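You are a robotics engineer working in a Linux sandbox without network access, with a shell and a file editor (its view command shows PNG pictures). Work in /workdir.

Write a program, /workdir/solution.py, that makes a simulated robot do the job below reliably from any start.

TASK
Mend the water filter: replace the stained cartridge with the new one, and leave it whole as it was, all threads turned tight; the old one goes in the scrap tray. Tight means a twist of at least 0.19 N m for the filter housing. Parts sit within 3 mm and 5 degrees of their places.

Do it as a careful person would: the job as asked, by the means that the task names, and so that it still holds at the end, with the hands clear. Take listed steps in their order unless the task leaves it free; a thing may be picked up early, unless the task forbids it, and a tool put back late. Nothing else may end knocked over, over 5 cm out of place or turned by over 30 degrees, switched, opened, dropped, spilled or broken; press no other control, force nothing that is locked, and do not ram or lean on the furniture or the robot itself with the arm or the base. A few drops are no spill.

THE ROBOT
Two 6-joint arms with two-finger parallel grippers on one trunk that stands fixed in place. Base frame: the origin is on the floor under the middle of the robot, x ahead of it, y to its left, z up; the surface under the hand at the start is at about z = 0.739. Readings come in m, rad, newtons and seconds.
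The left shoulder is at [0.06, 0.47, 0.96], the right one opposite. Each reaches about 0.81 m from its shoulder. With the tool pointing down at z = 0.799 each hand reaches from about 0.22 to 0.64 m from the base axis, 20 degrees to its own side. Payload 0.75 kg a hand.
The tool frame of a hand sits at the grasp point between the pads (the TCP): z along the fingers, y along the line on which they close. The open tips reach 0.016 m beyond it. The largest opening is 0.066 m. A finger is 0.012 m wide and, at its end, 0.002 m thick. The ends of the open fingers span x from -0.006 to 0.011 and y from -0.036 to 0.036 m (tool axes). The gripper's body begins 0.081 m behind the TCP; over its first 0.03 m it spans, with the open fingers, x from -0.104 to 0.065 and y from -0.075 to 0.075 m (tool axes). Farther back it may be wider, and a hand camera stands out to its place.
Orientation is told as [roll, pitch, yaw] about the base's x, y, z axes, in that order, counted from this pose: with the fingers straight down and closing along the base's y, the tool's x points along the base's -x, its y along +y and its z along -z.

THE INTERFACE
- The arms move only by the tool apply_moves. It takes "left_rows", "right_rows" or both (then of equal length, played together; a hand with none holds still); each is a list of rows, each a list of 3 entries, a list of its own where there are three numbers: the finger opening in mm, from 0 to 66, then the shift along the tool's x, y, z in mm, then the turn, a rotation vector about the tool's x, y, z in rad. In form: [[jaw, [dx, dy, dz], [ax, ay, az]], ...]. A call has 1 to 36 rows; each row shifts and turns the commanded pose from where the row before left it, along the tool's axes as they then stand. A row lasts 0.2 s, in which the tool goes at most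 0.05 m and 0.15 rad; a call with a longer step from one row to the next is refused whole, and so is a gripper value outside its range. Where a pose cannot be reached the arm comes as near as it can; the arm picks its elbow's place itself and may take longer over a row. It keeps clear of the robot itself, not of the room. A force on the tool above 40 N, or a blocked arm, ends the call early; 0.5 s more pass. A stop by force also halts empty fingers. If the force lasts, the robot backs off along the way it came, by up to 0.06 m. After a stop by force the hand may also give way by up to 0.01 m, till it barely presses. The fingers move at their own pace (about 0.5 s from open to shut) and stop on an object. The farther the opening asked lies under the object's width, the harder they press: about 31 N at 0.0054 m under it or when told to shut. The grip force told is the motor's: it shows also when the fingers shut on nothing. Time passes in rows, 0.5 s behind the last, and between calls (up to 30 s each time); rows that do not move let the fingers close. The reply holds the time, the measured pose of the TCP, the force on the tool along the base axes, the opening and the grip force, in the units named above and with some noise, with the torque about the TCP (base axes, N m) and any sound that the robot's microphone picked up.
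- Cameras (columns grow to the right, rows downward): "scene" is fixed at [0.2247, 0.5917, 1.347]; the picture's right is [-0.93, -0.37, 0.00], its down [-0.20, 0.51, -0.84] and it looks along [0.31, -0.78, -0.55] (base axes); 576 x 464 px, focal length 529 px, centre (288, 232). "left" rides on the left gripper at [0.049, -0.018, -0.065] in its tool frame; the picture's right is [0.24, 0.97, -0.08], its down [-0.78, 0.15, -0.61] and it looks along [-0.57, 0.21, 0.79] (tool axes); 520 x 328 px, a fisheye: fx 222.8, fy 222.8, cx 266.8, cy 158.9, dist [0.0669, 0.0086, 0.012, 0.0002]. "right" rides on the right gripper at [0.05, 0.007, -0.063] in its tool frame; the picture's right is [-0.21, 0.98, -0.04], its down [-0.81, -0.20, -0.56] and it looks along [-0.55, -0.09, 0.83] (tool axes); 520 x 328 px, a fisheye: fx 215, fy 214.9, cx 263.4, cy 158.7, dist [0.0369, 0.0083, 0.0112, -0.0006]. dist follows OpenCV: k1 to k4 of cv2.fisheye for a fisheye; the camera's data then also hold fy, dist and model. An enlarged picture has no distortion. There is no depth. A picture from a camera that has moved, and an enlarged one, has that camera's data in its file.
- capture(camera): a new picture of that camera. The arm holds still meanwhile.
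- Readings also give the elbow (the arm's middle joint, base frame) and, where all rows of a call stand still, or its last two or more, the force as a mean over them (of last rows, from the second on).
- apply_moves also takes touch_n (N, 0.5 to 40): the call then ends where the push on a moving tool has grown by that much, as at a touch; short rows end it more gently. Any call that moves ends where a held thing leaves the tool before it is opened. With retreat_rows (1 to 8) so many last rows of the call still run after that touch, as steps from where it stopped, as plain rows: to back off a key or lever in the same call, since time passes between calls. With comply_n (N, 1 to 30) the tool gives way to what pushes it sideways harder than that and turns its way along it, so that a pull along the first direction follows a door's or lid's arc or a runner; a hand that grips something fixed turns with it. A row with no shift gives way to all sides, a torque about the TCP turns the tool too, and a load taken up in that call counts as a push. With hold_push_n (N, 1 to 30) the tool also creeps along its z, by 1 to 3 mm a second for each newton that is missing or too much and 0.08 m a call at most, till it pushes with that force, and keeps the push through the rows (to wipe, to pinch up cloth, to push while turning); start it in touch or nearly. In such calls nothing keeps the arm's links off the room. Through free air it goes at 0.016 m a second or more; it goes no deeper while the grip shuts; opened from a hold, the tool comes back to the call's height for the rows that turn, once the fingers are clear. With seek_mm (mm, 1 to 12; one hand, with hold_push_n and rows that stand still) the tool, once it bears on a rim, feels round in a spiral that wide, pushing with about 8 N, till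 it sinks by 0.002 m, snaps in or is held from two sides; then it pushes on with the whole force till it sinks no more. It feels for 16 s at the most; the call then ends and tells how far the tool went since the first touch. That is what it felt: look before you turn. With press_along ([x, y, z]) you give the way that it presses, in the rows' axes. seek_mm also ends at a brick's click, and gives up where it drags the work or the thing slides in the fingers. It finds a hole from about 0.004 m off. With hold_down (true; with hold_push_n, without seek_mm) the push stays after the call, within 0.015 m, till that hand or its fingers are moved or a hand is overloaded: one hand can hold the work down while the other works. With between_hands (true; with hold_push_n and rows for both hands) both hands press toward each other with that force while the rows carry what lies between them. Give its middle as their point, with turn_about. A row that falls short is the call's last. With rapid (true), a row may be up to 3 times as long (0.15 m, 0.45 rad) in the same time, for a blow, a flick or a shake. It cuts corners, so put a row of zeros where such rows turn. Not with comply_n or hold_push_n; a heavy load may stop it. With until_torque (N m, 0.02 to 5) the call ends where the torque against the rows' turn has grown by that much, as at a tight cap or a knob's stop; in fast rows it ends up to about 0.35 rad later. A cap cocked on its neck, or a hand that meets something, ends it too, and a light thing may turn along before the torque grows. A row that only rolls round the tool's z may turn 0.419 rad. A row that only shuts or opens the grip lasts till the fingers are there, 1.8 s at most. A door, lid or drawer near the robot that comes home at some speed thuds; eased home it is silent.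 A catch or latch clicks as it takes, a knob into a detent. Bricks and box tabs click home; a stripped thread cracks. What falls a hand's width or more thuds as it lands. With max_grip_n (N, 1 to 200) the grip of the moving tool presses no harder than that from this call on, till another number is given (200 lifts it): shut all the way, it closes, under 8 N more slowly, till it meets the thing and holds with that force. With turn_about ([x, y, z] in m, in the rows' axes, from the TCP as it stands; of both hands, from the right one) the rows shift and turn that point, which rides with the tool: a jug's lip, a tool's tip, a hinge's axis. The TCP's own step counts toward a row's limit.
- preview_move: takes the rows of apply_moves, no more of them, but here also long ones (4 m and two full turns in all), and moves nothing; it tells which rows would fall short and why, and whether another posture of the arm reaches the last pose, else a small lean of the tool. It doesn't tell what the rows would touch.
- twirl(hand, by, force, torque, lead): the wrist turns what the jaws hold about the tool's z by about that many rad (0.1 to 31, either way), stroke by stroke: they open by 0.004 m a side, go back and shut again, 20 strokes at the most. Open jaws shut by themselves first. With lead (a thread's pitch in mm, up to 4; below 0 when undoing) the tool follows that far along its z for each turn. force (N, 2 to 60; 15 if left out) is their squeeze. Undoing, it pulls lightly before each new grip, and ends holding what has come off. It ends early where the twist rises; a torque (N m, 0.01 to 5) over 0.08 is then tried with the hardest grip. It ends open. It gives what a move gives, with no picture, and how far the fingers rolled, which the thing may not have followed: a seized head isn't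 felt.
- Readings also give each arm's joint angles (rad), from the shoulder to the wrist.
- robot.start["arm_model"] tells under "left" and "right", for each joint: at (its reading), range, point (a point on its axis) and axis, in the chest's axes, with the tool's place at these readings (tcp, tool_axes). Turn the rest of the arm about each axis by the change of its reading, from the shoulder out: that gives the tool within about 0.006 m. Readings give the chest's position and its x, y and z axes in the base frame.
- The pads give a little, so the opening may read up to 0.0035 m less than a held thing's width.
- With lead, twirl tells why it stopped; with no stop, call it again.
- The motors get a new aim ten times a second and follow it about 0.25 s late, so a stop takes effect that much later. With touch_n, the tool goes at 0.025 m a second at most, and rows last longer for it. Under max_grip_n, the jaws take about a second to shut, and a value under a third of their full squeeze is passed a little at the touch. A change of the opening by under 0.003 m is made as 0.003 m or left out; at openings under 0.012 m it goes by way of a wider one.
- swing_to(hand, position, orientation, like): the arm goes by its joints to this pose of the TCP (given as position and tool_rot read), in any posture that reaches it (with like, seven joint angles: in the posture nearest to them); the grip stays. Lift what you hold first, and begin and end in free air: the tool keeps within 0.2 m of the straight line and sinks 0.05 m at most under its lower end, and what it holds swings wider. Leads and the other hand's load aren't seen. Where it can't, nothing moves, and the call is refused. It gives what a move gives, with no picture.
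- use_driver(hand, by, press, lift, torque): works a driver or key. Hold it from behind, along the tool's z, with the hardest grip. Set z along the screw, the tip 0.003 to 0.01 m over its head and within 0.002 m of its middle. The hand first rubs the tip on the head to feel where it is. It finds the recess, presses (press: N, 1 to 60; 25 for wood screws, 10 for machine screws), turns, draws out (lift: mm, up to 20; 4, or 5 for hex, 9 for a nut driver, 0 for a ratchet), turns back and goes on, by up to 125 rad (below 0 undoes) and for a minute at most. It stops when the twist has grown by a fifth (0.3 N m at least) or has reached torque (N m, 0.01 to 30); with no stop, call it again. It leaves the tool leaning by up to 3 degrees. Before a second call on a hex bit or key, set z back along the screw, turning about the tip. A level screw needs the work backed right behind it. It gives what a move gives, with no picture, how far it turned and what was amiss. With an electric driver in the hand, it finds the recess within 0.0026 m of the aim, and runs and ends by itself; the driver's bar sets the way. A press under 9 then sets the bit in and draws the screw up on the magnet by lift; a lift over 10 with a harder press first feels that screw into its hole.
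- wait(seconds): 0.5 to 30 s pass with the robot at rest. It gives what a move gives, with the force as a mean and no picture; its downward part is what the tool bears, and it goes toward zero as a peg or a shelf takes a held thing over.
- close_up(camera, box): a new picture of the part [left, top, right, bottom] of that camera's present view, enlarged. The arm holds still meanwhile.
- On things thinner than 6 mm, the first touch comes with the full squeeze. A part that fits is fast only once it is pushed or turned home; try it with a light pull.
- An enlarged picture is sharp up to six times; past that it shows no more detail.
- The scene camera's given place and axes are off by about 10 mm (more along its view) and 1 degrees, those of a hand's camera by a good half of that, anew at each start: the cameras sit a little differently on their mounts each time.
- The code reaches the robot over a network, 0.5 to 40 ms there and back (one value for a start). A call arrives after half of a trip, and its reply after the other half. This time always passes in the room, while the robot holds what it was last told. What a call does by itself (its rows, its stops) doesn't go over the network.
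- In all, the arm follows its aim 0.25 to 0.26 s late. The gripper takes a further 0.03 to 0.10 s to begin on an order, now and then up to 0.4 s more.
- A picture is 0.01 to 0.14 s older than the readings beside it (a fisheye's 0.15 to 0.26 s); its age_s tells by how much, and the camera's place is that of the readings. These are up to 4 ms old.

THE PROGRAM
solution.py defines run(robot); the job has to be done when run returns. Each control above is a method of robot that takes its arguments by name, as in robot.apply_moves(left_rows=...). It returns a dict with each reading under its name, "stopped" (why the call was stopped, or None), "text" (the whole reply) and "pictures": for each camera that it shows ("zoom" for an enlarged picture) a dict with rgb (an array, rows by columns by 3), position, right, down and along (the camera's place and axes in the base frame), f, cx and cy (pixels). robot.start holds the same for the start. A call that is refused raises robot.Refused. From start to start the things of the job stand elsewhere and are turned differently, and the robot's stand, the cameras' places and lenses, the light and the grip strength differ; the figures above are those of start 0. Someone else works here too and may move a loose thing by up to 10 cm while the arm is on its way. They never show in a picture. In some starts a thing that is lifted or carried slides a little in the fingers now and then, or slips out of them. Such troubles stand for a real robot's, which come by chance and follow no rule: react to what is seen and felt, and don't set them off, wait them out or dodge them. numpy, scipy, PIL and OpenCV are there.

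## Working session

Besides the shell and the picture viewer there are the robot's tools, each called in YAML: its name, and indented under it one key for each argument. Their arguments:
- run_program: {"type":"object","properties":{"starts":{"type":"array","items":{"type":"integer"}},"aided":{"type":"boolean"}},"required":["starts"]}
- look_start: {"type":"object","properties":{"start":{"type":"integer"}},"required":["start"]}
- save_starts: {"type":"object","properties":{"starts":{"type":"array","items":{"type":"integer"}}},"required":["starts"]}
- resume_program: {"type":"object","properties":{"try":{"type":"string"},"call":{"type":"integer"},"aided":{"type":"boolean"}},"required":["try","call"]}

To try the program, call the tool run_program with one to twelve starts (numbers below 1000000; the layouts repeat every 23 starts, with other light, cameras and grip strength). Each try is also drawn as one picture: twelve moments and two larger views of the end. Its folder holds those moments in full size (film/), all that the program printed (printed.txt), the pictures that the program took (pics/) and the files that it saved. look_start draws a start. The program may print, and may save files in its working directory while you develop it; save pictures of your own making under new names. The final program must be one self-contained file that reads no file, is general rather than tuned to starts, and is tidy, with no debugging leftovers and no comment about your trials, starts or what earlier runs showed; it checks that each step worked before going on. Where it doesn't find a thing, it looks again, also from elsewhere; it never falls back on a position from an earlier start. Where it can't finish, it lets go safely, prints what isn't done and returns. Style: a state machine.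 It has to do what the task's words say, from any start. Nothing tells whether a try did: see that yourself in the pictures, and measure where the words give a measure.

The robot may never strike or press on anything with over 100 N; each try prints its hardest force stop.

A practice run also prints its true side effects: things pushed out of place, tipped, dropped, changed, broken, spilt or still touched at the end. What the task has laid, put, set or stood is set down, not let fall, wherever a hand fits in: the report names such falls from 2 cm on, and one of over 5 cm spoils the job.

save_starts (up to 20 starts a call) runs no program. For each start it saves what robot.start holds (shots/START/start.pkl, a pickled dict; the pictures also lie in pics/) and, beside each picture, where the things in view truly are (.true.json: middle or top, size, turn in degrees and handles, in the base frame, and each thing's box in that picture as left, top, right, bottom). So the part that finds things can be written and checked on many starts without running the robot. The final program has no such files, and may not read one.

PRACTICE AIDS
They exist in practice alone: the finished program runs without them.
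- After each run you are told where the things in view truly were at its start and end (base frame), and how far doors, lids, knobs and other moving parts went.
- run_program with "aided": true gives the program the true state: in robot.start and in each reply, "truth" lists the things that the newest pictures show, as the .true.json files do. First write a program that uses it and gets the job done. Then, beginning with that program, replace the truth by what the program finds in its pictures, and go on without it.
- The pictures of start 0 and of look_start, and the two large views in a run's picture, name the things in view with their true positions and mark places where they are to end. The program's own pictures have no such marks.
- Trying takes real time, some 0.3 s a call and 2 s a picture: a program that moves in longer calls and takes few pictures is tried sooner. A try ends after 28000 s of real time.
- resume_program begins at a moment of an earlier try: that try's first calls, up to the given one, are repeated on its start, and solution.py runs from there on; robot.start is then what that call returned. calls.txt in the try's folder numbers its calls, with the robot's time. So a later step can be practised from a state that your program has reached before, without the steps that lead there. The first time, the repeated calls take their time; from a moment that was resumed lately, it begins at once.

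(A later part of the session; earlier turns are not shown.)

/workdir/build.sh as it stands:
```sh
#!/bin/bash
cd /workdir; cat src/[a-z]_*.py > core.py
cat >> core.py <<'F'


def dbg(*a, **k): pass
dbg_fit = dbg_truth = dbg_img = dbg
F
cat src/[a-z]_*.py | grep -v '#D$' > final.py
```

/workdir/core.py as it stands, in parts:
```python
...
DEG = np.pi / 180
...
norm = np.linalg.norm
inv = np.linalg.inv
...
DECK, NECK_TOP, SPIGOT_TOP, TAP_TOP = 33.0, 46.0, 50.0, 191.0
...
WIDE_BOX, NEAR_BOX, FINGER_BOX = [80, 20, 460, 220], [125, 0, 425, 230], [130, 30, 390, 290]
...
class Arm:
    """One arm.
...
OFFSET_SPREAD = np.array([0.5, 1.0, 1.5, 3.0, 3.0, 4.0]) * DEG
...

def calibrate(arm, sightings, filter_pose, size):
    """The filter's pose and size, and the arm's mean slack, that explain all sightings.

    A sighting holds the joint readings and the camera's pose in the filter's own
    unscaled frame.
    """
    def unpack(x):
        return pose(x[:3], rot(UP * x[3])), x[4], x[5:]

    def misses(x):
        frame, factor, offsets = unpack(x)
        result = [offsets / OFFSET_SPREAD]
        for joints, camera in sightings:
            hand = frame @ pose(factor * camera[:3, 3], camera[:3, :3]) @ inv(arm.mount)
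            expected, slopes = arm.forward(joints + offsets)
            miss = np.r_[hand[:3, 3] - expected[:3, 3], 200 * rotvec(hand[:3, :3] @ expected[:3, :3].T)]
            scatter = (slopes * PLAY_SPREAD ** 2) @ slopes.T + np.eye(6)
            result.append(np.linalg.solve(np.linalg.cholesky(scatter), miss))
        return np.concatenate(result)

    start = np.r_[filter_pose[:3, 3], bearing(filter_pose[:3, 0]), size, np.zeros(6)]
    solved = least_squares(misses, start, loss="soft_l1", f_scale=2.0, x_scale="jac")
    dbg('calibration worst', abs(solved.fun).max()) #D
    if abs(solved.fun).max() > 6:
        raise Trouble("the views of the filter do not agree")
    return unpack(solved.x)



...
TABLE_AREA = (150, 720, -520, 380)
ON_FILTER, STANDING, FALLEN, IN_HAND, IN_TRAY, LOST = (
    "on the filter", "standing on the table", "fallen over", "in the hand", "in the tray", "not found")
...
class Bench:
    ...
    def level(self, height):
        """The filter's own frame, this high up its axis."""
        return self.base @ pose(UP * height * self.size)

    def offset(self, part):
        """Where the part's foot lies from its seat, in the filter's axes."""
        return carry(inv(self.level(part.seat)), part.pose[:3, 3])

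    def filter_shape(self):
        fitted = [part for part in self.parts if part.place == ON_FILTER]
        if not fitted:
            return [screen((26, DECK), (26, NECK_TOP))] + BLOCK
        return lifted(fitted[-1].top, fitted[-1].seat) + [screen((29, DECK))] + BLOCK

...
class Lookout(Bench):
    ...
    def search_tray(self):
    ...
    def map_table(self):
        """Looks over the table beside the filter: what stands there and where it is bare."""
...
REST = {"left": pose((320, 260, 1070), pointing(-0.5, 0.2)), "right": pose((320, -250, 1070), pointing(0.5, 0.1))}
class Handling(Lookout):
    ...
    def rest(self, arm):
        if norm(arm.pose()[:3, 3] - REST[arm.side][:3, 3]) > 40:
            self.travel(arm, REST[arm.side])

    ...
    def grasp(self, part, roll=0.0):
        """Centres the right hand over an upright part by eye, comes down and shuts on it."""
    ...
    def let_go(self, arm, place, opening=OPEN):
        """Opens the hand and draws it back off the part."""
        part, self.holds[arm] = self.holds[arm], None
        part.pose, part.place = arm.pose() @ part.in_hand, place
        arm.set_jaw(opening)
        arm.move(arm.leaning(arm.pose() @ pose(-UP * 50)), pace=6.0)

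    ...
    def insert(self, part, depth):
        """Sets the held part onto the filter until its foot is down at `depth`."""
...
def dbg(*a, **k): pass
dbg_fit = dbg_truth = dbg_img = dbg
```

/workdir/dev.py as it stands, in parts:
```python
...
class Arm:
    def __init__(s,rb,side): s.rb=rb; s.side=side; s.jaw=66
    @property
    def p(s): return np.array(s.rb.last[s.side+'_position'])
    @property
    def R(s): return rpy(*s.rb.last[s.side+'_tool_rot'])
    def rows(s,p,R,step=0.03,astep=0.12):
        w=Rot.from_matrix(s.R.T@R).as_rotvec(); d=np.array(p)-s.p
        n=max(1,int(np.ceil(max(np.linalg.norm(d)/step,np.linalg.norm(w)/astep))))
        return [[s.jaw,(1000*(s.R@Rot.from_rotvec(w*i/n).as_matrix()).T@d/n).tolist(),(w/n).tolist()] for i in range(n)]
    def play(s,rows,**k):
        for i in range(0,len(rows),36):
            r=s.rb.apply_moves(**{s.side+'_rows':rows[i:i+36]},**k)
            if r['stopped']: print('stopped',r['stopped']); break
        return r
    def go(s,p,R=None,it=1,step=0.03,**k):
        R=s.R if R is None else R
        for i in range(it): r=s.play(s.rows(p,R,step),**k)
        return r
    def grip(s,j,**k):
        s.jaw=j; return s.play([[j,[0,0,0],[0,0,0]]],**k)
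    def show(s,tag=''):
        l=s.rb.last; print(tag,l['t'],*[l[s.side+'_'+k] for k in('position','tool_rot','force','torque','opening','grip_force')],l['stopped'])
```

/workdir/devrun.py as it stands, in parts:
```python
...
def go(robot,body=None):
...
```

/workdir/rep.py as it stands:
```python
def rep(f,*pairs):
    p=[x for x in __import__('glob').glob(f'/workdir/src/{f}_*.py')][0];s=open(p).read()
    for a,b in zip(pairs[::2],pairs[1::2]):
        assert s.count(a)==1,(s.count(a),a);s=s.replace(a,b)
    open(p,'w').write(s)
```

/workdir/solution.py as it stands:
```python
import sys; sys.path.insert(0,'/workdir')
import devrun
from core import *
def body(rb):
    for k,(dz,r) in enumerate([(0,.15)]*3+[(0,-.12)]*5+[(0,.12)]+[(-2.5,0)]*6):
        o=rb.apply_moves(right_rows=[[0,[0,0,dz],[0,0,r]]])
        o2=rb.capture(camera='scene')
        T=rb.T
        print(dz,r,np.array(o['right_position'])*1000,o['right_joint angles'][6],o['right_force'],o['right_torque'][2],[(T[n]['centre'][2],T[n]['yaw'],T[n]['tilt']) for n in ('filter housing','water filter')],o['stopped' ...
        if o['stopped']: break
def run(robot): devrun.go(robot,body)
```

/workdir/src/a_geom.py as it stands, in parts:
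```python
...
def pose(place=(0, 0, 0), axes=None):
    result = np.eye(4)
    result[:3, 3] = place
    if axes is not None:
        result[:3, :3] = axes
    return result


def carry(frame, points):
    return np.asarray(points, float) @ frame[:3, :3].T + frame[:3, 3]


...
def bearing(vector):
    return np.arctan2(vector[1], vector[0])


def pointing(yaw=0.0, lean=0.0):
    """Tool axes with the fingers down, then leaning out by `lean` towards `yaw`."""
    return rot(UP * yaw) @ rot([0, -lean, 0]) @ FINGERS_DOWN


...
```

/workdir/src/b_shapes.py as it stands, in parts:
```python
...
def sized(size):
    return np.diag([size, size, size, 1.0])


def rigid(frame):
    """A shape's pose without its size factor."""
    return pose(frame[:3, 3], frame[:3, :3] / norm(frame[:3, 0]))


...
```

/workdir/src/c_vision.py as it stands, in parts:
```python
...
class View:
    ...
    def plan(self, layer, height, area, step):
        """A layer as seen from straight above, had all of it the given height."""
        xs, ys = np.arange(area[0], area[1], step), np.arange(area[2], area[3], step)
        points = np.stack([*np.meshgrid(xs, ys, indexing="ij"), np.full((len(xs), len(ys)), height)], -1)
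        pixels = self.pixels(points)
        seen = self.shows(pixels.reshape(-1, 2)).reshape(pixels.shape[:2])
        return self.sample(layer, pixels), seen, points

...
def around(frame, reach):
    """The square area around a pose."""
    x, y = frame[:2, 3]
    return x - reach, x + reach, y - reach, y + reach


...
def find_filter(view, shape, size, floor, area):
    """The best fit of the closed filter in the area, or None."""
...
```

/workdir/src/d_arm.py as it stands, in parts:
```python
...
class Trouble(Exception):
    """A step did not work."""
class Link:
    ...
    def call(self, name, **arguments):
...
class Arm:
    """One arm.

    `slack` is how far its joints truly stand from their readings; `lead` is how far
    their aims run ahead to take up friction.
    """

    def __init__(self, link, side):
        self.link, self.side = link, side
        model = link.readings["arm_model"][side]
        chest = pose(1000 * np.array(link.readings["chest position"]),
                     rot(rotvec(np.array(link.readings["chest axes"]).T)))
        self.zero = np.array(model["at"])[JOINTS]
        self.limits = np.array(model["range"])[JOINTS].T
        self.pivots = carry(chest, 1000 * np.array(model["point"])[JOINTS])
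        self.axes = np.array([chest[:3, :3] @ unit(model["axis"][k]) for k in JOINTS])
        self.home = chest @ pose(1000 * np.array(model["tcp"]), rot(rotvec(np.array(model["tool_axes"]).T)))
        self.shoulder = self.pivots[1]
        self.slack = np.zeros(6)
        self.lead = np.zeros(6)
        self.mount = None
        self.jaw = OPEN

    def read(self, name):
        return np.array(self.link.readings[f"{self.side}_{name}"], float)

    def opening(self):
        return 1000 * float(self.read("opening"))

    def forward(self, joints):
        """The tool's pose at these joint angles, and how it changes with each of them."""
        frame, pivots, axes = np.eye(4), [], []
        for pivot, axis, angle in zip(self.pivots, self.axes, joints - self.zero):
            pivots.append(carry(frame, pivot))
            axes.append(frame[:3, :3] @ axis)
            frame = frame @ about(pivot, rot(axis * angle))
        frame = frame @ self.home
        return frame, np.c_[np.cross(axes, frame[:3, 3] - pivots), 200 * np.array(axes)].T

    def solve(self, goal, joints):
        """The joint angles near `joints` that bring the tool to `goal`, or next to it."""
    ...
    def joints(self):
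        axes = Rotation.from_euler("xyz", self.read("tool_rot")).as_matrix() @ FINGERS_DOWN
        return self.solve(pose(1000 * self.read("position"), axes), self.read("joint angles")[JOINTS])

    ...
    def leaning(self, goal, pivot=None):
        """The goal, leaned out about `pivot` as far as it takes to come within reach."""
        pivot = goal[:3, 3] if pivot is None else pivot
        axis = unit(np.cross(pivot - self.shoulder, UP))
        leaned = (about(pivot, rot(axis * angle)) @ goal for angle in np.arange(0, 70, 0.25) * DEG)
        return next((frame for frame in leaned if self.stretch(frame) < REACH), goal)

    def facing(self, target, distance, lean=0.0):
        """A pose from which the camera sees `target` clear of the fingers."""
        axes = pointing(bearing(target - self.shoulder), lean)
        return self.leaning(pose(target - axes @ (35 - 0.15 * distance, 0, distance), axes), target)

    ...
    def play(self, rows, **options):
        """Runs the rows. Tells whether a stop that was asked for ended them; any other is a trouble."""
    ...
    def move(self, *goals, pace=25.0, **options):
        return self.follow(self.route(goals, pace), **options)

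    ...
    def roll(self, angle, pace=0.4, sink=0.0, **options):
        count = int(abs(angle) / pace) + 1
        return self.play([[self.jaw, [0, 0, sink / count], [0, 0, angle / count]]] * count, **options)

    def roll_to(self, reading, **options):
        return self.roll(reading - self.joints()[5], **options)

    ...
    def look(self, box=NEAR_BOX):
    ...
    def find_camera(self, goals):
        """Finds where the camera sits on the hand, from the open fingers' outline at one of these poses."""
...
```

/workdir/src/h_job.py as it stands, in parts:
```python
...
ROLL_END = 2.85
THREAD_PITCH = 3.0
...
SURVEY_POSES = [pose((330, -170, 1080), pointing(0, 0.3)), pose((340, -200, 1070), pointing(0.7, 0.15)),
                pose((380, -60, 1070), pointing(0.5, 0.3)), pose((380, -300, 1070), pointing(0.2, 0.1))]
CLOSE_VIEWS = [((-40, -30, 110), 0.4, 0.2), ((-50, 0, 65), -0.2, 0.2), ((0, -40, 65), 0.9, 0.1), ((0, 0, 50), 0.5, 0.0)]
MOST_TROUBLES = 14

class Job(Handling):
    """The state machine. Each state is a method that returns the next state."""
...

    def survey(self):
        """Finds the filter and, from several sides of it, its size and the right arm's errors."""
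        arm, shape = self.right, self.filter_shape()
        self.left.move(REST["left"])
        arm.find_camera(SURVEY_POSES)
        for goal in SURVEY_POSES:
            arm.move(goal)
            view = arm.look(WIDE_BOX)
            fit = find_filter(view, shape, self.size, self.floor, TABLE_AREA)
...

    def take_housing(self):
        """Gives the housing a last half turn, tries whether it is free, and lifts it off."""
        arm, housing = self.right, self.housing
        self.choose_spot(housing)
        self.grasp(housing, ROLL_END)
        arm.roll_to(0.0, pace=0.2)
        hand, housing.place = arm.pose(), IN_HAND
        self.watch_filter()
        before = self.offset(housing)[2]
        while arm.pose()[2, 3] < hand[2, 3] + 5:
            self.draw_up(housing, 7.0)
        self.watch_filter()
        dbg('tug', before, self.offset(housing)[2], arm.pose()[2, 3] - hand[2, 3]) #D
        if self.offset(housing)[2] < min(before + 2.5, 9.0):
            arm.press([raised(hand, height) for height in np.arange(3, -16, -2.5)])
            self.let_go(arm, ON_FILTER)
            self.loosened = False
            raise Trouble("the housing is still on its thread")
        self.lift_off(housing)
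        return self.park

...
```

View /tmp/a.png

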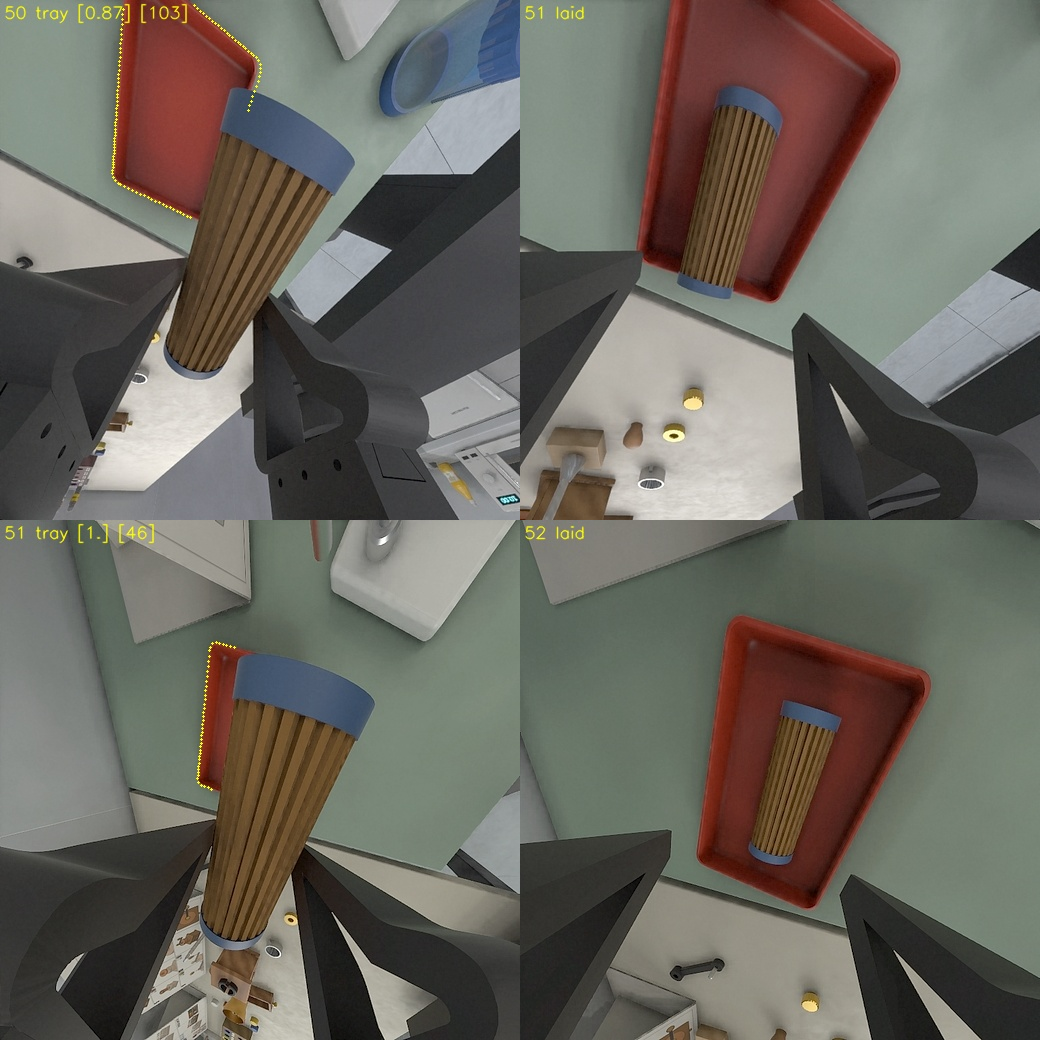

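```bash
cd /workdir && cat > t2.py <<'E'
from rep import rep
rep('d','''    `slack` is how far its joints truly stand from their readings; `lead` is how far
    their aims run ahead to take up friction.
''','''    `slack` is how far its joints truly stand from their readings, `lead` how far their aims
    run ahead to take up friction, and `stand` where its own frame lies in the common one.
''','''        self.shoulder = self.pivots[1]
''','''        self.stand = np.eye(4)
''','''    def read(self, name):''','''    @property
    def shoulder(self):
        return carry(self.stand, self.pivots[1])

    def read(self, name):''','frame, pivots, axes = np.eye(4), [], []','frame, pivots, axes = self.stand, [], []',
'return self.solve(pose(1000 * self.read("position"), axes), self','return self.solve(self.stand @ pose(1000 * self.read("position"), axes), self',
'def facing(self, target, distance, lean=0.0):','def facing(self, target, distance, lean=0.0, aside=0.0):','axes = pointing(bearing(target - self.shoulder), lean)','axes = pointing(bearing(target - self.shoulder) + aside, lean)')
rep('e','def calibrate(arm, sightings, filter_pose, size):','def calibrate(arm, sightings, filter_pose, size, size_spread):','result = [offsets / OFFSET_SPREAD]','result = [offsets / OFFSET_SPREAD, [(factor - size) / size_spread]]')
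s=open('src/h_job.py').read()
a=s.index('    def survey(self):'); b=s.index('    def take_housing(self):')
s=s[:a]+'''    def sighting(self, arm, goal, box, area):
        """Looks for the closed filter from `goal`: a list of one sighting for `calibrate`, or of none."""
        arm.move(goal)
        view = arm.look(box)
        fit = find_filter(view, self.filter_shape(), self.size, self.floor, area)
        dbg_fit(view, 'survey', self.filter_shape(), fit) #D
        return [(arm.joints(), rigid(inv(fit.pose) @ view.camera))] if fit else []

    def survey(self):
        """Finds the filter and, from several sides of it, its size and the right arm's errors."""
        arm = self.right
        self.left.move(REST["left"])
        arm.find_camera(SURVEY_POSES)
        for goal in SURVEY_POSES:
            sightings = self.sighting(arm, goal, WIDE_BOX, TABLE_AREA)
            if sightings:
                break
        else:
            raise Trouble("the filter is not found")
        self.base, self.size, arm.slack = calibrate(arm, sightings, self.size, 0.01)
        for shift, yaw, lean in CLOSE_VIEWS:
            top = np.r_[self.base[:2, 3], self.floor + (DECK + self.housing.height) * self.size]
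            goal = arm.leaning(pose(top + shift, pointing(yaw, lean)))
            sightings += self.sighting(arm, goal, NEAR_BOX, around(self.base, 140))
            if len(sightings) > 1:
                self.base, self.size, arm.slack = calibrate(arm, sightings, self.size, 0.1)
                self.floor = self.base[2, 3]
        if len(sightings) < 4:
            raise Trouble("the filter is not seen from enough sides")
        dbg('base', self.base[:3, 3], self.size, arm.slack / DEG) #D
        self.map_table()
        self.surveyed = True
        return self.decide

    def survey_tray(self):
        """Measures the left arm's errors against the filter, then finds the tray."""
        arm, sightings = self.left, []
        self.rest(self.right)
        goals = [arm.facing(self.level(60)[:3, 3], *view) for view in LEFT_VIEWS]
        arm.find_camera([REST["left"]] + goals)
        for goal in goals:
            if len(sightings) < 3:
                sightings += self.sighting(arm, goal, WIDE_BOX, around(self.base, 160))
        if len(sightings) < 2:
            raise Trouble("the left camera does not see the filter")
        base, _, arm.slack = calibrate(arm, sightings, self.size, 0.003)
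        arm.stand = self.base @ inv(base) @ arm.stand
        dbg('left slack', arm.slack / DEG, base[:3, 3], bearing(arm.stand[:3, 0]) / DEG) #D
        self.search_tray()
        self.rest(arm)
        return self.decide

    def turn_out(self, end):
        """One stroke off the thread; where the thread catches, it is eased by turning back."""
        arm = self.right
        for limit in (0.45, 0.55, 0.7, 0.9, 1.2):
            angle = end - arm.joints()[5]
            if not arm.roll(angle, pace=0.12, sink=THREAD_PITCH * angle / (2 * np.pi), until_torque=limit):
                return
            dbg('caught', arm.joints()[5], arm.read('torque')) #D
            arm.roll(min(0.4, ROLL_END - arm.joints()[5]), pace=0.1, sink=-1.0, until_torque=1.0)
        raise Trouble("the housing does not turn")

    def unscrew(self):
        """Turns the housing loose by two strokes of the wrist."""
        for _ in range(2):
            self.grasp(self.housing, ROLL_END)
            dbg('stroke', self.offset(self.housing), self.right.opening()) #D
            self.turn_out(-ROLL_END)
            self.let_go(self.right, ON_FILTER)
        self.loosened = True
        return self.decide

'''+s[b:]
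open('src/h_job.py','w').write(s)
rep('h','arm.roll_to(0.0, pace=0.2)','self.turn_out(0.0)','MOST_TROUBLES = 14','''LEFT_VIEWS = [(330, 0.6, 0.0), (340, 0.6, -0.6), (300, 0.45, 0.5), (380, 0.7, -0.3), (280, 0.5, 0.0)]
MOST_TROUBLES = 14''')
rep('e','def calibrate(arm, sightings, filter_pose, size, size_spread):','def calibrate(arm, sightings, size, size_spread):','''    start = np.r_[filter_pose[:3, 3], bearing(filter_pose[:3, 0]), size, np.zeros(6)]
''','''    joints, camera = sightings[-1]
    guess = arm.forward(joints)[0] @ arm.mount @ sized(size) @ inv(camera)
    start = np.r_[guess[:3, 3], bearing(guess[:3, 0]), size, np.zeros(6)]
''')
E
python t2.py && ./build.sh
cat > inject.py <<'E'
"""practice only: lets a held part drop at a random moment"""
import numpy as np, core
def body(plan):
    def run(rb):
        rng=np.random.default_rng(int(np.asarray(rb.start['pictures']['scene']['rgb']).sum())+plan.get('seed',0))
        J=core.Job(rb); name,nth,lo,hi=plan['drops'][rng.integers(len(plan['drops']))]
        dist=rng.uniform(lo,hi); st=dict(done=False,count=0,was=False,run=0.0); play=core.Arm.play
        core.dbg('INJECT',name,nth,dist)
        def patched(arm,rows,**o):
            part=getattr(J,name); held=J.holds[arm] is part and part.place==core.IN_HAND and sum(p is part for p in J.holds.values())==1
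            now=part.place==core.IN_HAND
            if now and not st['was']: st['count']+=1; st['run']=0.0
            st['was']=now
            if held and not st['done'] and st['count']==nth:
                for k,r in enumerate(rows):
                    st['run']+=np.linalg.norm(r[1])
                    if st['run']>dist:
                        st['done']=True
                        if k: play(arm,rows[:k],**o)
                        arm.link.call('apply_moves',**{arm.side+'_rows':[[66,r[1],r[2]] for r in rows[k:k+2]]})
                        arm.link.call('apply_moves',**{arm.side+'_rows':[[0,[0,0,0],[0,0,0]]]*2})
                        raise core.Trouble(f'INJECTED drop of {name} after {dist:.0f} mm')
            return play(arm,rows,**o)
        core.Arm.play=patched
        J.run()
    return run
E
cat > injsol.py <<'E'
import sys; sys.path.insert(0,'/workdir')
import devrun, inject
PLAN=dict(drops=[('housing',1,150,330),('old',1,60,260),('new',1,60,250),('housing',2,60,250),('cap',1,30,150)])
def run(robot): devrun.go(robot,inject.body(PLAN))
E
cp injsol.py solution.py
```

```text
(no output)
```

run_program:
  starts: [92,93,94,95,96,97,98,99,100,103]
  aided: true

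```text
start 92: the program ran to its end; ended at 614 s after 462 calls; force stops 0; side effects: none; picture: runs/021_start92/film.png
truly, at the start (base frame, m): new cartridge middle [0.537, -0.31, 0.793], turned -6.0 degrees; filter housing middle [0.458, -0.142, 0.838], turned -104.0 degrees; stained cartridge middle [0.458, -0.142, 0.826], turned -104.0 degrees; scrap top [0.566, 0.132, 0.743], turned -92.0 degrees; water filter middle [0.481, -0.087, 0.835], turned -104.0 degrees; scrap tray middle [0.566, 0.132, 0.757], turned -92.0 degrees
truly, at the end (base frame, m): new cartridge middle [0.458, -0.142, 0.826], turned 14.0 degrees; filter housing middle [0.458, -0.142, 0.838], turned 14.0 degrees; stained cartridge middle [0.561, 0.132, 0.763], turned -2.0 degrees; scrap top [0.566, 0.132, 0.743], turned -92.0 degrees; scrap tray middle [0.566, 0.132, 0.757], turned -92.0 degrees; crank grip middle [0.603, 0.41, 0.757], turned -73.0 degrees; top nut middle [0.442, 0.422, 0.749], turned -125.0 degrees; water filter middle [0.481, -0.087, 0.835], turned -104.0 degrees; leaflet middle [0.777, 0.004, 0.865], turned -92.0 degrees; crank middle [0.66, 0.385, 0.754], turned -108.0 degrees; thrust collar middle [0.505, 0.472, 0.745], turned -133.0 degrees; ring burr middle [0.433, 0.535, 0.75], turned -41.0 degrees
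hand_over: INJECTED drop of old after 86 mm
The housing is tightened with 0.36 N m.
The filter is mended and the stained cartridge is in the scrap tray.

start 93: the program ran to its end; ended at 383 s after 283 calls; force stops 0; side effects: none; picture: runs/021_start93/film.png
truly, at the start (base frame, m): new cartridge middle [0.459, -0.201, 0.796], turned -101.0 degrees; filter housing middle [0.463, -0.073, 0.842], turned -92.0 degrees; stained cartridge middle [0.463, -0.073, 0.83], turned -92.0 degrees; scrap top [0.447, 0.217, 0.746], turned -90.0 degrees; scrap tray middle [0.447, 0.217, 0.76], turned -90.0 degrees; water filter middle [0.474, -0.012, 0.839], turned -92.0 degrees
truly, at the end (base frame, m): new cartridge middle [0.455, -0.194, 0.762], turned -2.0 degrees; centring cap middle [0.341, -0.32, 0.753], turned -109.0 degrees; filter housing middle [0.556, -0.304, 0.808], turned -20.0 degrees; stained cartridge middle [0.439, 0.21, 0.766], turned 0.0 degrees; scrap top [0.447, 0.217, 0.746], turned -90.0 degrees; scrap tray middle [0.447, 0.217, 0.76], turned -90.0 degrees; water filter middle [0.473, -0.013, 0.839], turned -93.0 degrees; top nut middle [0.439, 0.468, 0.751], turned -78.0 degrees; leaflet middle [0.735, -0.042, 0.864], turned -95.0 degrees; thrust collar middle [0.45, 0.539, 0.747], turned -39.0 degrees; crank middle [0.597, 0.482, 0.755], turned -113.0 degrees; crank grip middle [0.551, 0.54, 0.759], turned -91.0 degrees
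fit_new: INJECTED drop of new after 206 mm
recover: the left arm cannot reach [420. 222. 997.]
recover: the left arm cannot reach [420. 222. 997.]
recover: the left arm cannot reach [420. 222. 997.]
recover: the left arm cannot reach [420. 222. 997.]
recover: the left arm cannot reach [420. 222. 997.]
recover: the left arm cannot reach [420. 222. 997.]
recover: the left arm cannot reach [420. 222. 997.]
recover: the left arm cannot reach [420. 222. 997.]
recover: the left arm cannot reach [420. 222. 997.]
recover: the left arm cannot reach [420. 222. 997.]
recover: the left arm cannot reach [420. 223. 997.]
recover: the left arm cannot reach [420. 223. 997.]
recover: the left arm cannot reach [420. 223. 997.]
recover: the left arm cannot reach [420. 223. 997.]
Not done: [('stained cartridge', 'in the tray'), ('new cartridge', 'not found'), ('centring cap', 'standing on the table'), ('housing', 'standing on the table')]

start 94: the program ran to its end; ended at 516 s after 415 calls; force stops 0; side effects: wf old on the floor; wf old was dropped, not set down; picture: runs/021_start94/film.png
truly, at the start (base frame, m): new cartridge middle [0.56, -0.259, 0.79], turned -85.0 degrees; filter housing middle [0.45, -0.116, 0.835], turned -67.0 degrees; stained cartridge middle [0.45, -0.116, 0.823], turned -67.0 degrees; scrap top [0.432, 0.159, 0.741], turned -95.0 degrees; water filter middle [0.434, -0.058, 0.832], turned -67.0 degrees; scrap tray middle [0.432, 0.159, 0.755], turned -95.0 degrees; sample bag middle [0.561, -0.531, 0.816]; leaflet middle [0.747, -0.154, 0.872], turned -87.0 degrees
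truly, at the end (base frame, m): new cartridge middle [0.56, -0.259, 0.79], turned -85.0 degrees; centring cap middle [0.407, -0.351, 0.748], turned -84.0 degrees; filter housing middle [0.313, -0.196, 0.802], turned 34.0 degrees; stained cartridge middle [0.653, -0.235, 0.017], turned 74.0 degrees; scrap top [0.432, 0.159, 0.741], turned -95.0 degrees; leaflet middle [0.747, -0.154, 0.872], turned -87.0 degrees; sample bag middle [0.561, -0.531, 0.816]; water filter middle [0.434, -0.058, 0.832], turned -67.0 degrees; top nut middle [0.378, 0.392, 0.746], turned -107.0 degrees; sample bag middle [0.637, -0.672, 0.817], turned -136.0 degrees; scrap tray middle [0.432, 0.159, 0.755], turned -95.0 degrees; crank grip middle [0.428, 0.457, 0.756], turned -120.0 degrees; caddy shelf middle [0.41, -0.625, 0.756], turned -121.0 degrees; thrust collar middle [0.354, 0.514, 0.742], turned -145.0 degrees; crank middle [0.552, 0.449, 0.752], turned -89.0 degrees
hand_over: INJECTED drop of old after 244 mm
hand_over: the stained cartridge is not seen where it was
hand_over: the stained cartridge is not seen where it was
hand_over: the stained cartridge is not seen where it was
hand_over: the stained cartridge is not seen where it was
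hand_over: the stained cartridge is not seen where it was
hand_over: the stained cartridge is not seen where it was
hand_over: the stained cartridge is not seen where it was
hand_over: the stained cartridge is not seen where it was
hand_over: the stained cartridge is not seen where it was
hand_over: the stained cartridge is not seen where it was
hand_over: the stained cartridge is not seen where it was
hand_over: the stained cartridge is not seen where it was
hand_over: the stained cartridge is not seen where it was
hand_over: the stained cartridge is not seen where it was
Not done: [('stained cartridge', 'not found'), ('new cartridge', 'standing on the table'), ('centring cap', 'standing on the table'), ('housing', 'standing on the table')]

start 95: the program ran to its end; ended at 581 s after 451 calls; force stops 0; side effects: none; picture: runs/021_start95/film.png
truly, at the start (base frame, m): new cartridge middle [0.281, -0.221, 0.786], turned -78.0 degrees; filter housing middle [0.371, -0.132, 0.831], turned -92.0 degrees; stained cartridge middle [0.371, -0.132, 0.819], turned -92.0 degrees; scrap top [0.489, 0.16, 0.737], turned -81.0 degrees; leaflet middle [0.613, -0.211, 0.858], turned -88.0 degrees; water filter middle [0.381, -0.073, 0.828], turned -92.0 degrees; scrap tray middle [0.489, 0.16, 0.751], turned -81.0 degrees; sample bag middle [0.481, -0.574, 0.821]; top nut middle [0.456, 0.4, 0.741], turned -82.0 degrees
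truly, at the end (base frame, m): new cartridge middle [0.371, -0.132, 0.819], turned -77.0 degrees; filter housing middle [0.371, -0.132, 0.831], turned 114.0 degrees; stained cartridge middle [0.483, 0.157, 0.756], turned 9.0 degrees; scrap top [0.489, 0.16, 0.737], turned -81.0 degrees; scrap tray middle [0.489, 0.16, 0.751], turned -81.0 degrees; top nut middle [0.456, 0.4, 0.741], turned -82.0 degrees; thrust collar middle [0.378, 0.448, 0.738], turned -84.0 degrees; water filter middle [0.382, -0.073, 0.828], turned -92.0 degrees; crank middle [0.583, 0.453, 0.748], turned -122.0 degrees; crank grip middle [0.5, 0.492, 0.752], turned -98.0 degrees; leaflet middle [0.613, -0.211, 0.858], turned -88.0 degrees; burr shaft middle [0.538, 0.596, 0.807], turned -140.0 degrees; sample bag middle [0.481, -0.574, 0.821]
take_cap: INJECTED drop of cap after 35 mm
The housing is tightened with 0.37 N m.
The filter is mended and the stained cartridge is in the scrap tray.

start 96: the program ran to its end; ended at 277 s after 217 calls; force stops 0; side effects: wf old was dropped, not set down; picture: runs/021_start96/film.png
truly, at the start (base frame, m): new cartridge middle [0.551, -0.317, 0.797], turned -87.0 degrees; filter housing middle [0.43, -0.136, 0.847], turned -104.0 degrees; stained cartridge middle [0.43, -0.136, 0.833], turned -104.0 degrees; scrap top [0.546, 0.155, 0.742], turned -92.0 degrees; water filter middle [0.455, -0.074, 0.843], turned -104.0 degrees; scrap tray middle [0.546, 0.155, 0.756], turned -92.0 degrees
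truly, at the end (base frame, m): new cartridge middle [0.553, -0.325, 0.797], turned -91.0 degrees; centring cap middle [0.31, -0.247, 0.75], turned -103.0 degrees; filter housing middle [0.44, -0.358, 0.81], turned -36.0 degrees; stained cartridge middle [0.575, -0.277, 0.759], turned -80.0 degrees; scrap top [0.546, 0.155, 0.742], turned -92.0 degrees; water filter middle [0.455, -0.074, 0.843], turned -104.0 degrees; scrap tray middle [0.546, 0.155, 0.756], turned -92.0 degrees; thrust collar middle [0.475, 0.477, 0.743], turned -125.0 degrees; top nut middle [0.539, 0.444, 0.747], turned -51.0 degrees
hand_over: INJECTED drop of old after 176 mm
Not done: [('stained cartridge', 'not found'), ('new cartridge', 'standing on the table'), ('centring cap', 'standing on the table'), ('housing', 'standing on the table')]

start 97: the program ran to its end; ended at 374 s after 281 calls; force stops 0; side effects: none; picture: runs/021_start97/film.png
truly, at the start (base frame, m): new cartridge middle [0.459, -0.221, 0.79], turned 56.0 degrees; filter housing middle [0.382, -0.095, 0.839], turned -102.0 degrees; stained cartridge middle [0.382, -0.095, 0.826], turned -102.0 degrees; scrap top [0.443, 0.188, 0.735], turned -79.0 degrees; water filter middle [0.405, -0.033, 0.835], turned -102.0 degrees; scrap tray middle [0.443, 0.188, 0.748], turned -79.0 degrees
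truly, at the end (base frame, m): new cartridge middle [0.381, -0.268, 0.753], turned 121.0 degrees; centring cap middle [0.299, -0.248, 0.743], turned -108.0 degrees; filter housing middle [0.443, -0.336, 0.802], turned -36.0 degrees; stained cartridge middle [0.437, 0.185, 0.757], turned 11.0 degrees; scrap top [0.443, 0.188, 0.735], turned -79.0 degrees; scrap tray middle [0.443, 0.188, 0.748], turned -79.0 degrees; leaflet middle [0.666, 0.066, 0.866], turned -93.0 degrees; water filter middle [0.405, -0.033, 0.835], turned -102.0 degrees; top nut middle [0.324, 0.479, 0.741], turned -67.0 degrees; crank middle [0.5, 0.487, 0.745], turned -81.0 degrees; sample bag middle [0.568, -0.5, 0.818]; thrust collar middle [0.321, 0.538, 0.737], turned -76.0 degrees; crank grip middle [0.402, 0.579, 0.748], turned -65.0 degrees
fit_new: INJECTED drop of new after 74 mm
fit_new: the right arm cannot reach [707. -26. 895.]
fit_new: the right arm cannot reach [707. -26. 895.]
fit_new: the right arm cannot reach [707. -26. 895.]
fit_new: the right arm cannot reach [707. -26. 895.]
fit_new: the right arm cannot reach [707. -26. 895.]
fit_new: the right arm cannot reach [707. -26. 895.]
fit_new: the right arm cannot reach [707. -26. 895.]
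fit_new: the right arm cannot reach [707. -26. 895.]
fit_new: the right arm cannot reach [707. -26. 895.]
fit_new: the right arm cannot reach [707. -26. 895.]
fit_new: the right arm cannot reach [707. -26. 895.]
fit_new: the right arm cannot reach [707. -26. 895.]
fit_new: the right arm cannot reach [707. -26. 895.]
fit_new: the right arm cannot reach [707. -26. 895.]
Not done: [('stained cartridge', 'in the tray'), ('new cartridge', 'standing on the table'), ('centring cap', 'standing on the table'), ('housing', 'standing on the table')]

start 98: the program ran to its end; ended at 515 s after 409 calls; force stops 0; side effects: wf old was dropped, not set down; picture: runs/021_start98/film.png
truly, at the start (base frame, m): new cartridge middle [0.42, -0.335, 0.789], turned -47.0 degrees; filter housing middle [0.458, -0.097, 0.834], turned -90.0 degrees; stained cartridge middle [0.458, -0.097, 0.822], turned -90.0 degrees; scrap top [0.62, 0.22, 0.74], turned -95.0 degrees; water filter middle [0.466, -0.038, 0.831], turned -90.0 degrees; scrap tray middle [0.62, 0.22, 0.753], turned -95.0 degrees; leaflet middle [0.7, -0.127, 0.863], turned -76.0 degrees
truly, at the end (base frame, m): new cartridge middle [0.42, -0.335, 0.789], turned -47.0 degrees; centring cap middle [0.336, -0.206, 0.747], turned -89.0 degrees; filter housing middle [0.529, -0.256, 0.801], turned -12.0 degrees; stained cartridge middle [0.568, -0.04, 0.756], turned 1.0 degrees; scrap top [0.62, 0.22, 0.74], turned -95.0 degrees; water filter middle [0.461, -0.035, 0.831], turned -94.0 degrees; leaflet middle [0.749, -0.112, 0.863], turned -85.0 degrees; crank grip middle [0.526, 0.47, 0.755], turned -114.0 degrees; scrap tray middle [0.62, 0.22, 0.753], turned -95.0 degrees
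hand_over: INJECTED drop of old after 201 mm
hand_over: the stained cartridge is not seen where it was
hand_over: the stained cartridge is not seen where it was
hand_over: the stained cartridge is not seen where it was
hand_over: the stained cartridge is not seen where it was
hand_over: the stained cartridge is not seen where it was
hand_over: the stained cartridge is not seen where it was
hand_over: the stained cartridge is not seen where it was
hand_over: the stained cartridge is not seen where it was
hand_over: the stained cartridge is not seen where it was
hand_over: the stained cartridge is not seen where it was
hand_over: the stained cartridge is not seen where it was
Not done: [('stained cartridge', 'not found'), ('new cartridge', 'standing on the table'), ('centring cap', 'standing on the table'), ('housing', 'standing on the table')]

start 99: the program ran to its end; ended at 390 s after 286 calls; force stops 0; side effects: none; picture: runs/021_start99/film.png
truly, at the start (base frame, m): new cartridge middle [0.457, -0.209, 0.792], turned 117.0 degrees; filter housing middle [0.414, -0.119, 0.836], turned -86.0 degrees; stained cartridge middle [0.414, -0.119, 0.824], turned -86.0 degrees; scrap top [0.497, 0.196, 0.744], turned -82.0 degrees; water filter middle [0.417, -0.06, 0.833], turned -86.0 degrees; scrap tray middle [0.497, 0.196, 0.758], turned -82.0 degrees; leaflet middle [0.717, 0.037, 0.882], turned -83.0 degrees; top nut middle [0.438, 0.416, 0.749], turned -59.0 degrees
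truly, at the end (base frame, m): new cartridge middle [0.456, -0.21, 0.792], turned 110.0 degrees; centring cap middle [0.334, -0.337, 0.751], turned -103.0 degrees; filter housing middle [0.522, -0.328, 0.803], turned -20.0 degrees; stained cartridge middle [0.491, 0.19, 0.764], turned 8.0 degrees; scrap top [0.497, 0.196, 0.744], turned -82.0 degrees; scrap tray middle [0.497, 0.196, 0.758], turned -82.0 degrees; water filter middle [0.417, -0.06, 0.833], turned -86.0 degrees; top nut middle [0.438, 0.416, 0.749], turned -59.0 degrees; leaflet middle [0.717, 0.037, 0.882], turned -83.0 degrees; crank grip middle [0.489, 0.497, 0.758], turned -96.0 degrees; thrust collar middle [0.413, 0.509, 0.745], turned -60.0 degrees
fit_new: the right arm was stopped: stopped in row 5 (right hand): the held thing left the tool; the commanded pose is now the measured one
recover: the left arm cannot reach [456. 215. 994.]
recover: the left arm cannot reach [456. 215. 994.]
recover: the left arm cannot reach [456. 215. 994.]
recover: the left arm cannot reach [456. 215. 994.]
recover: the left arm cannot reach [456. 215. 994.]
recover: the left arm cannot reach [456. 215. 994.]
recover: the left arm cannot reach [456. 215. 994.]
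recover: the left arm cannot reach [456. 215. 994.]
recover: the left arm cannot reach [456. 215. 994.]
recover: the left arm cannot reach [456. 215. 994.]
recover: the left arm cannot reach [456. 215. 994.]
recover: the left arm cannot reach [456. 215. 994.]
recover: the left arm cannot reach [456. 215. 994.]
recover: the left arm cannot reach [456. 215. 994.]
Not done: [('stained cartridge', 'in the tray'), ('new cartridge', 'not found'), ('centring cap', 'standing on the table'), ('housing', 'standing on the table')]

start 100: the program ran to its end; ended at 523 s after 401 calls; force stops 0; side effects: none; picture: runs/021_start100/film.png
truly, at the start (base frame, m): new cartridge middle [0.425, -0.164, 0.782], turned -61.0 degrees; filter housing middle [0.426, -0.069, 0.825], turned -107.0 degrees; stained cartridge middle [0.426, -0.069, 0.814], turned -107.0 degrees; scrap top [0.539, 0.22, 0.734], turned -95.0 degrees; water filter middle [0.451, -0.017, 0.822], turned -107.0 degrees; scrap tray middle [0.539, 0.22, 0.748], turned -95.0 degrees; sample bag middle [0.62, -0.496, 0.814]; leaflet middle [0.727, 0.033, 0.863], turned -88.0 degrees
truly, at the end (base frame, m): new cartridge middle [0.426, -0.073, 0.814], turned -54.0 degrees; centring cap middle [0.426, -0.074, 0.869], turned -101.0 degrees; filter housing middle [0.34, -0.275, 0.793], turned 133.0 degrees; stained cartridge middle [0.536, 0.22, 0.754], turned -5.0 degrees; scrap top [0.539, 0.22, 0.734], turned -95.0 degrees; scrap tray middle [0.539, 0.22, 0.748], turned -95.0 degrees; top nut middle [0.425, 0.493, 0.74], turned -91.0 degrees; water filter middle [0.444, -0.019, 0.822], turned -101.0 degrees; leaflet middle [0.727, 0.033, 0.863], turned -88.0 degrees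; crank middle [0.566, 0.511, 0.745], turned -160.0 degrees; crank grip middle [0.494, 0.545, 0.749], turned -77.0 degrees; caddy shelf middle [0.394, -0.573, 0.748], turned -107.0 degrees; thrust collar middle [0.418, 0.572, 0.736], turned -145.0 degrees; sample bag middle [0.62, -0.496, 0.814]; burr shaft middle [0.558, 0.611, 0.81], turned -113.0 degrees; burr holder middle [0.558, 0.611, 0.743], turned -113.0 degrees
park: INJECTED drop of housing after 174 mm
fit_housing: the right arm was stopped: stopped in row 4 (right hand): the held thing left the tool; the commanded pose is now the measured one
recover: the left arm cannot reach [479. 236. 994.]
recover: the left arm cannot reach [479. 236. 994.]
recover: the left arm cannot reach [479. 236. 994.]
recover: the left arm cannot reach [479. 236. 994.]
recover: the left arm cannot reach [479. 236. 994.]
recover: the left arm cannot reach [479. 236. 994.]
recover: the left arm cannot reach [479. 236. 994.]
recover: the left arm cannot reach [479. 236. 994.]
recover: the left arm cannot reach [479. 236. 994.]
recover: the left arm cannot reach [479. 236. 994.]
recover: the left arm cannot reach [479. 236. 994.]
recover: the left arm cannot reach [479. 236. 994.]
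recover: the left arm cannot reach [479. 236. 994.]
Not done: [('stained cartridge', 'in the tray'), ('new cartridge', 'on the filter'), ('centring cap', 'on the filter'), ('housing', 'not found')]

start 103: the program ran to its end; ended at 716 s after 515 calls; force stops 0; side effects: none; picture: runs/021_start103/film.png
truly, at the start (base frame, m): new cartridge middle [0.482, -0.308, 0.79], turned 85.0 degrees; filter housing middle [0.434, -0.108, 0.836], turned -100.0 degrees; stained cartridge middle [0.434, -0.108, 0.824], turned -100.0 degrees; scrap top [0.529, 0.176, 0.74], turned -83.0 degrees; water filter middle [0.452, -0.049, 0.833], turned -100.0 degrees; scrap tray middle [0.529, 0.176, 0.753], turned -83.0 degrees
truly, at the end (base frame, m): new cartridge middle [0.447, -0.127, 0.824], turned 107.0 degrees; filter housing middle [0.447, -0.127, 0.836], turned -24.0 degrees; stained cartridge middle [0.521, 0.174, 0.76], turned 6.0 degrees; scrap top [0.529, 0.176, 0.74], turned -83.0 degrees; scrap tray middle [0.529, 0.176, 0.753], turned -83.0 degrees; top nut middle [0.468, 0.424, 0.746], turned -122.0 degrees; water filter middle [0.458, -0.067, 0.833], turned -93.0 degrees; thrust collar middle [0.462, 0.515, 0.742], turned -46.0 degrees; crank grip middle [0.516, 0.526, 0.753], turned -58.0 degrees; crank middle [0.701, 0.486, 0.75], turned -114.0 degrees; leaflet middle [0.752, -0.119, 0.872], turned -89.0 degrees; burr shaft middle [0.58, 0.593, 0.821], turned -76.0 degrees
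take_housing: the housing is still on its thread
The housing is tightened with 0.38 N m.
The filter is mended and the stained cartridge is in the scrap tray.
```

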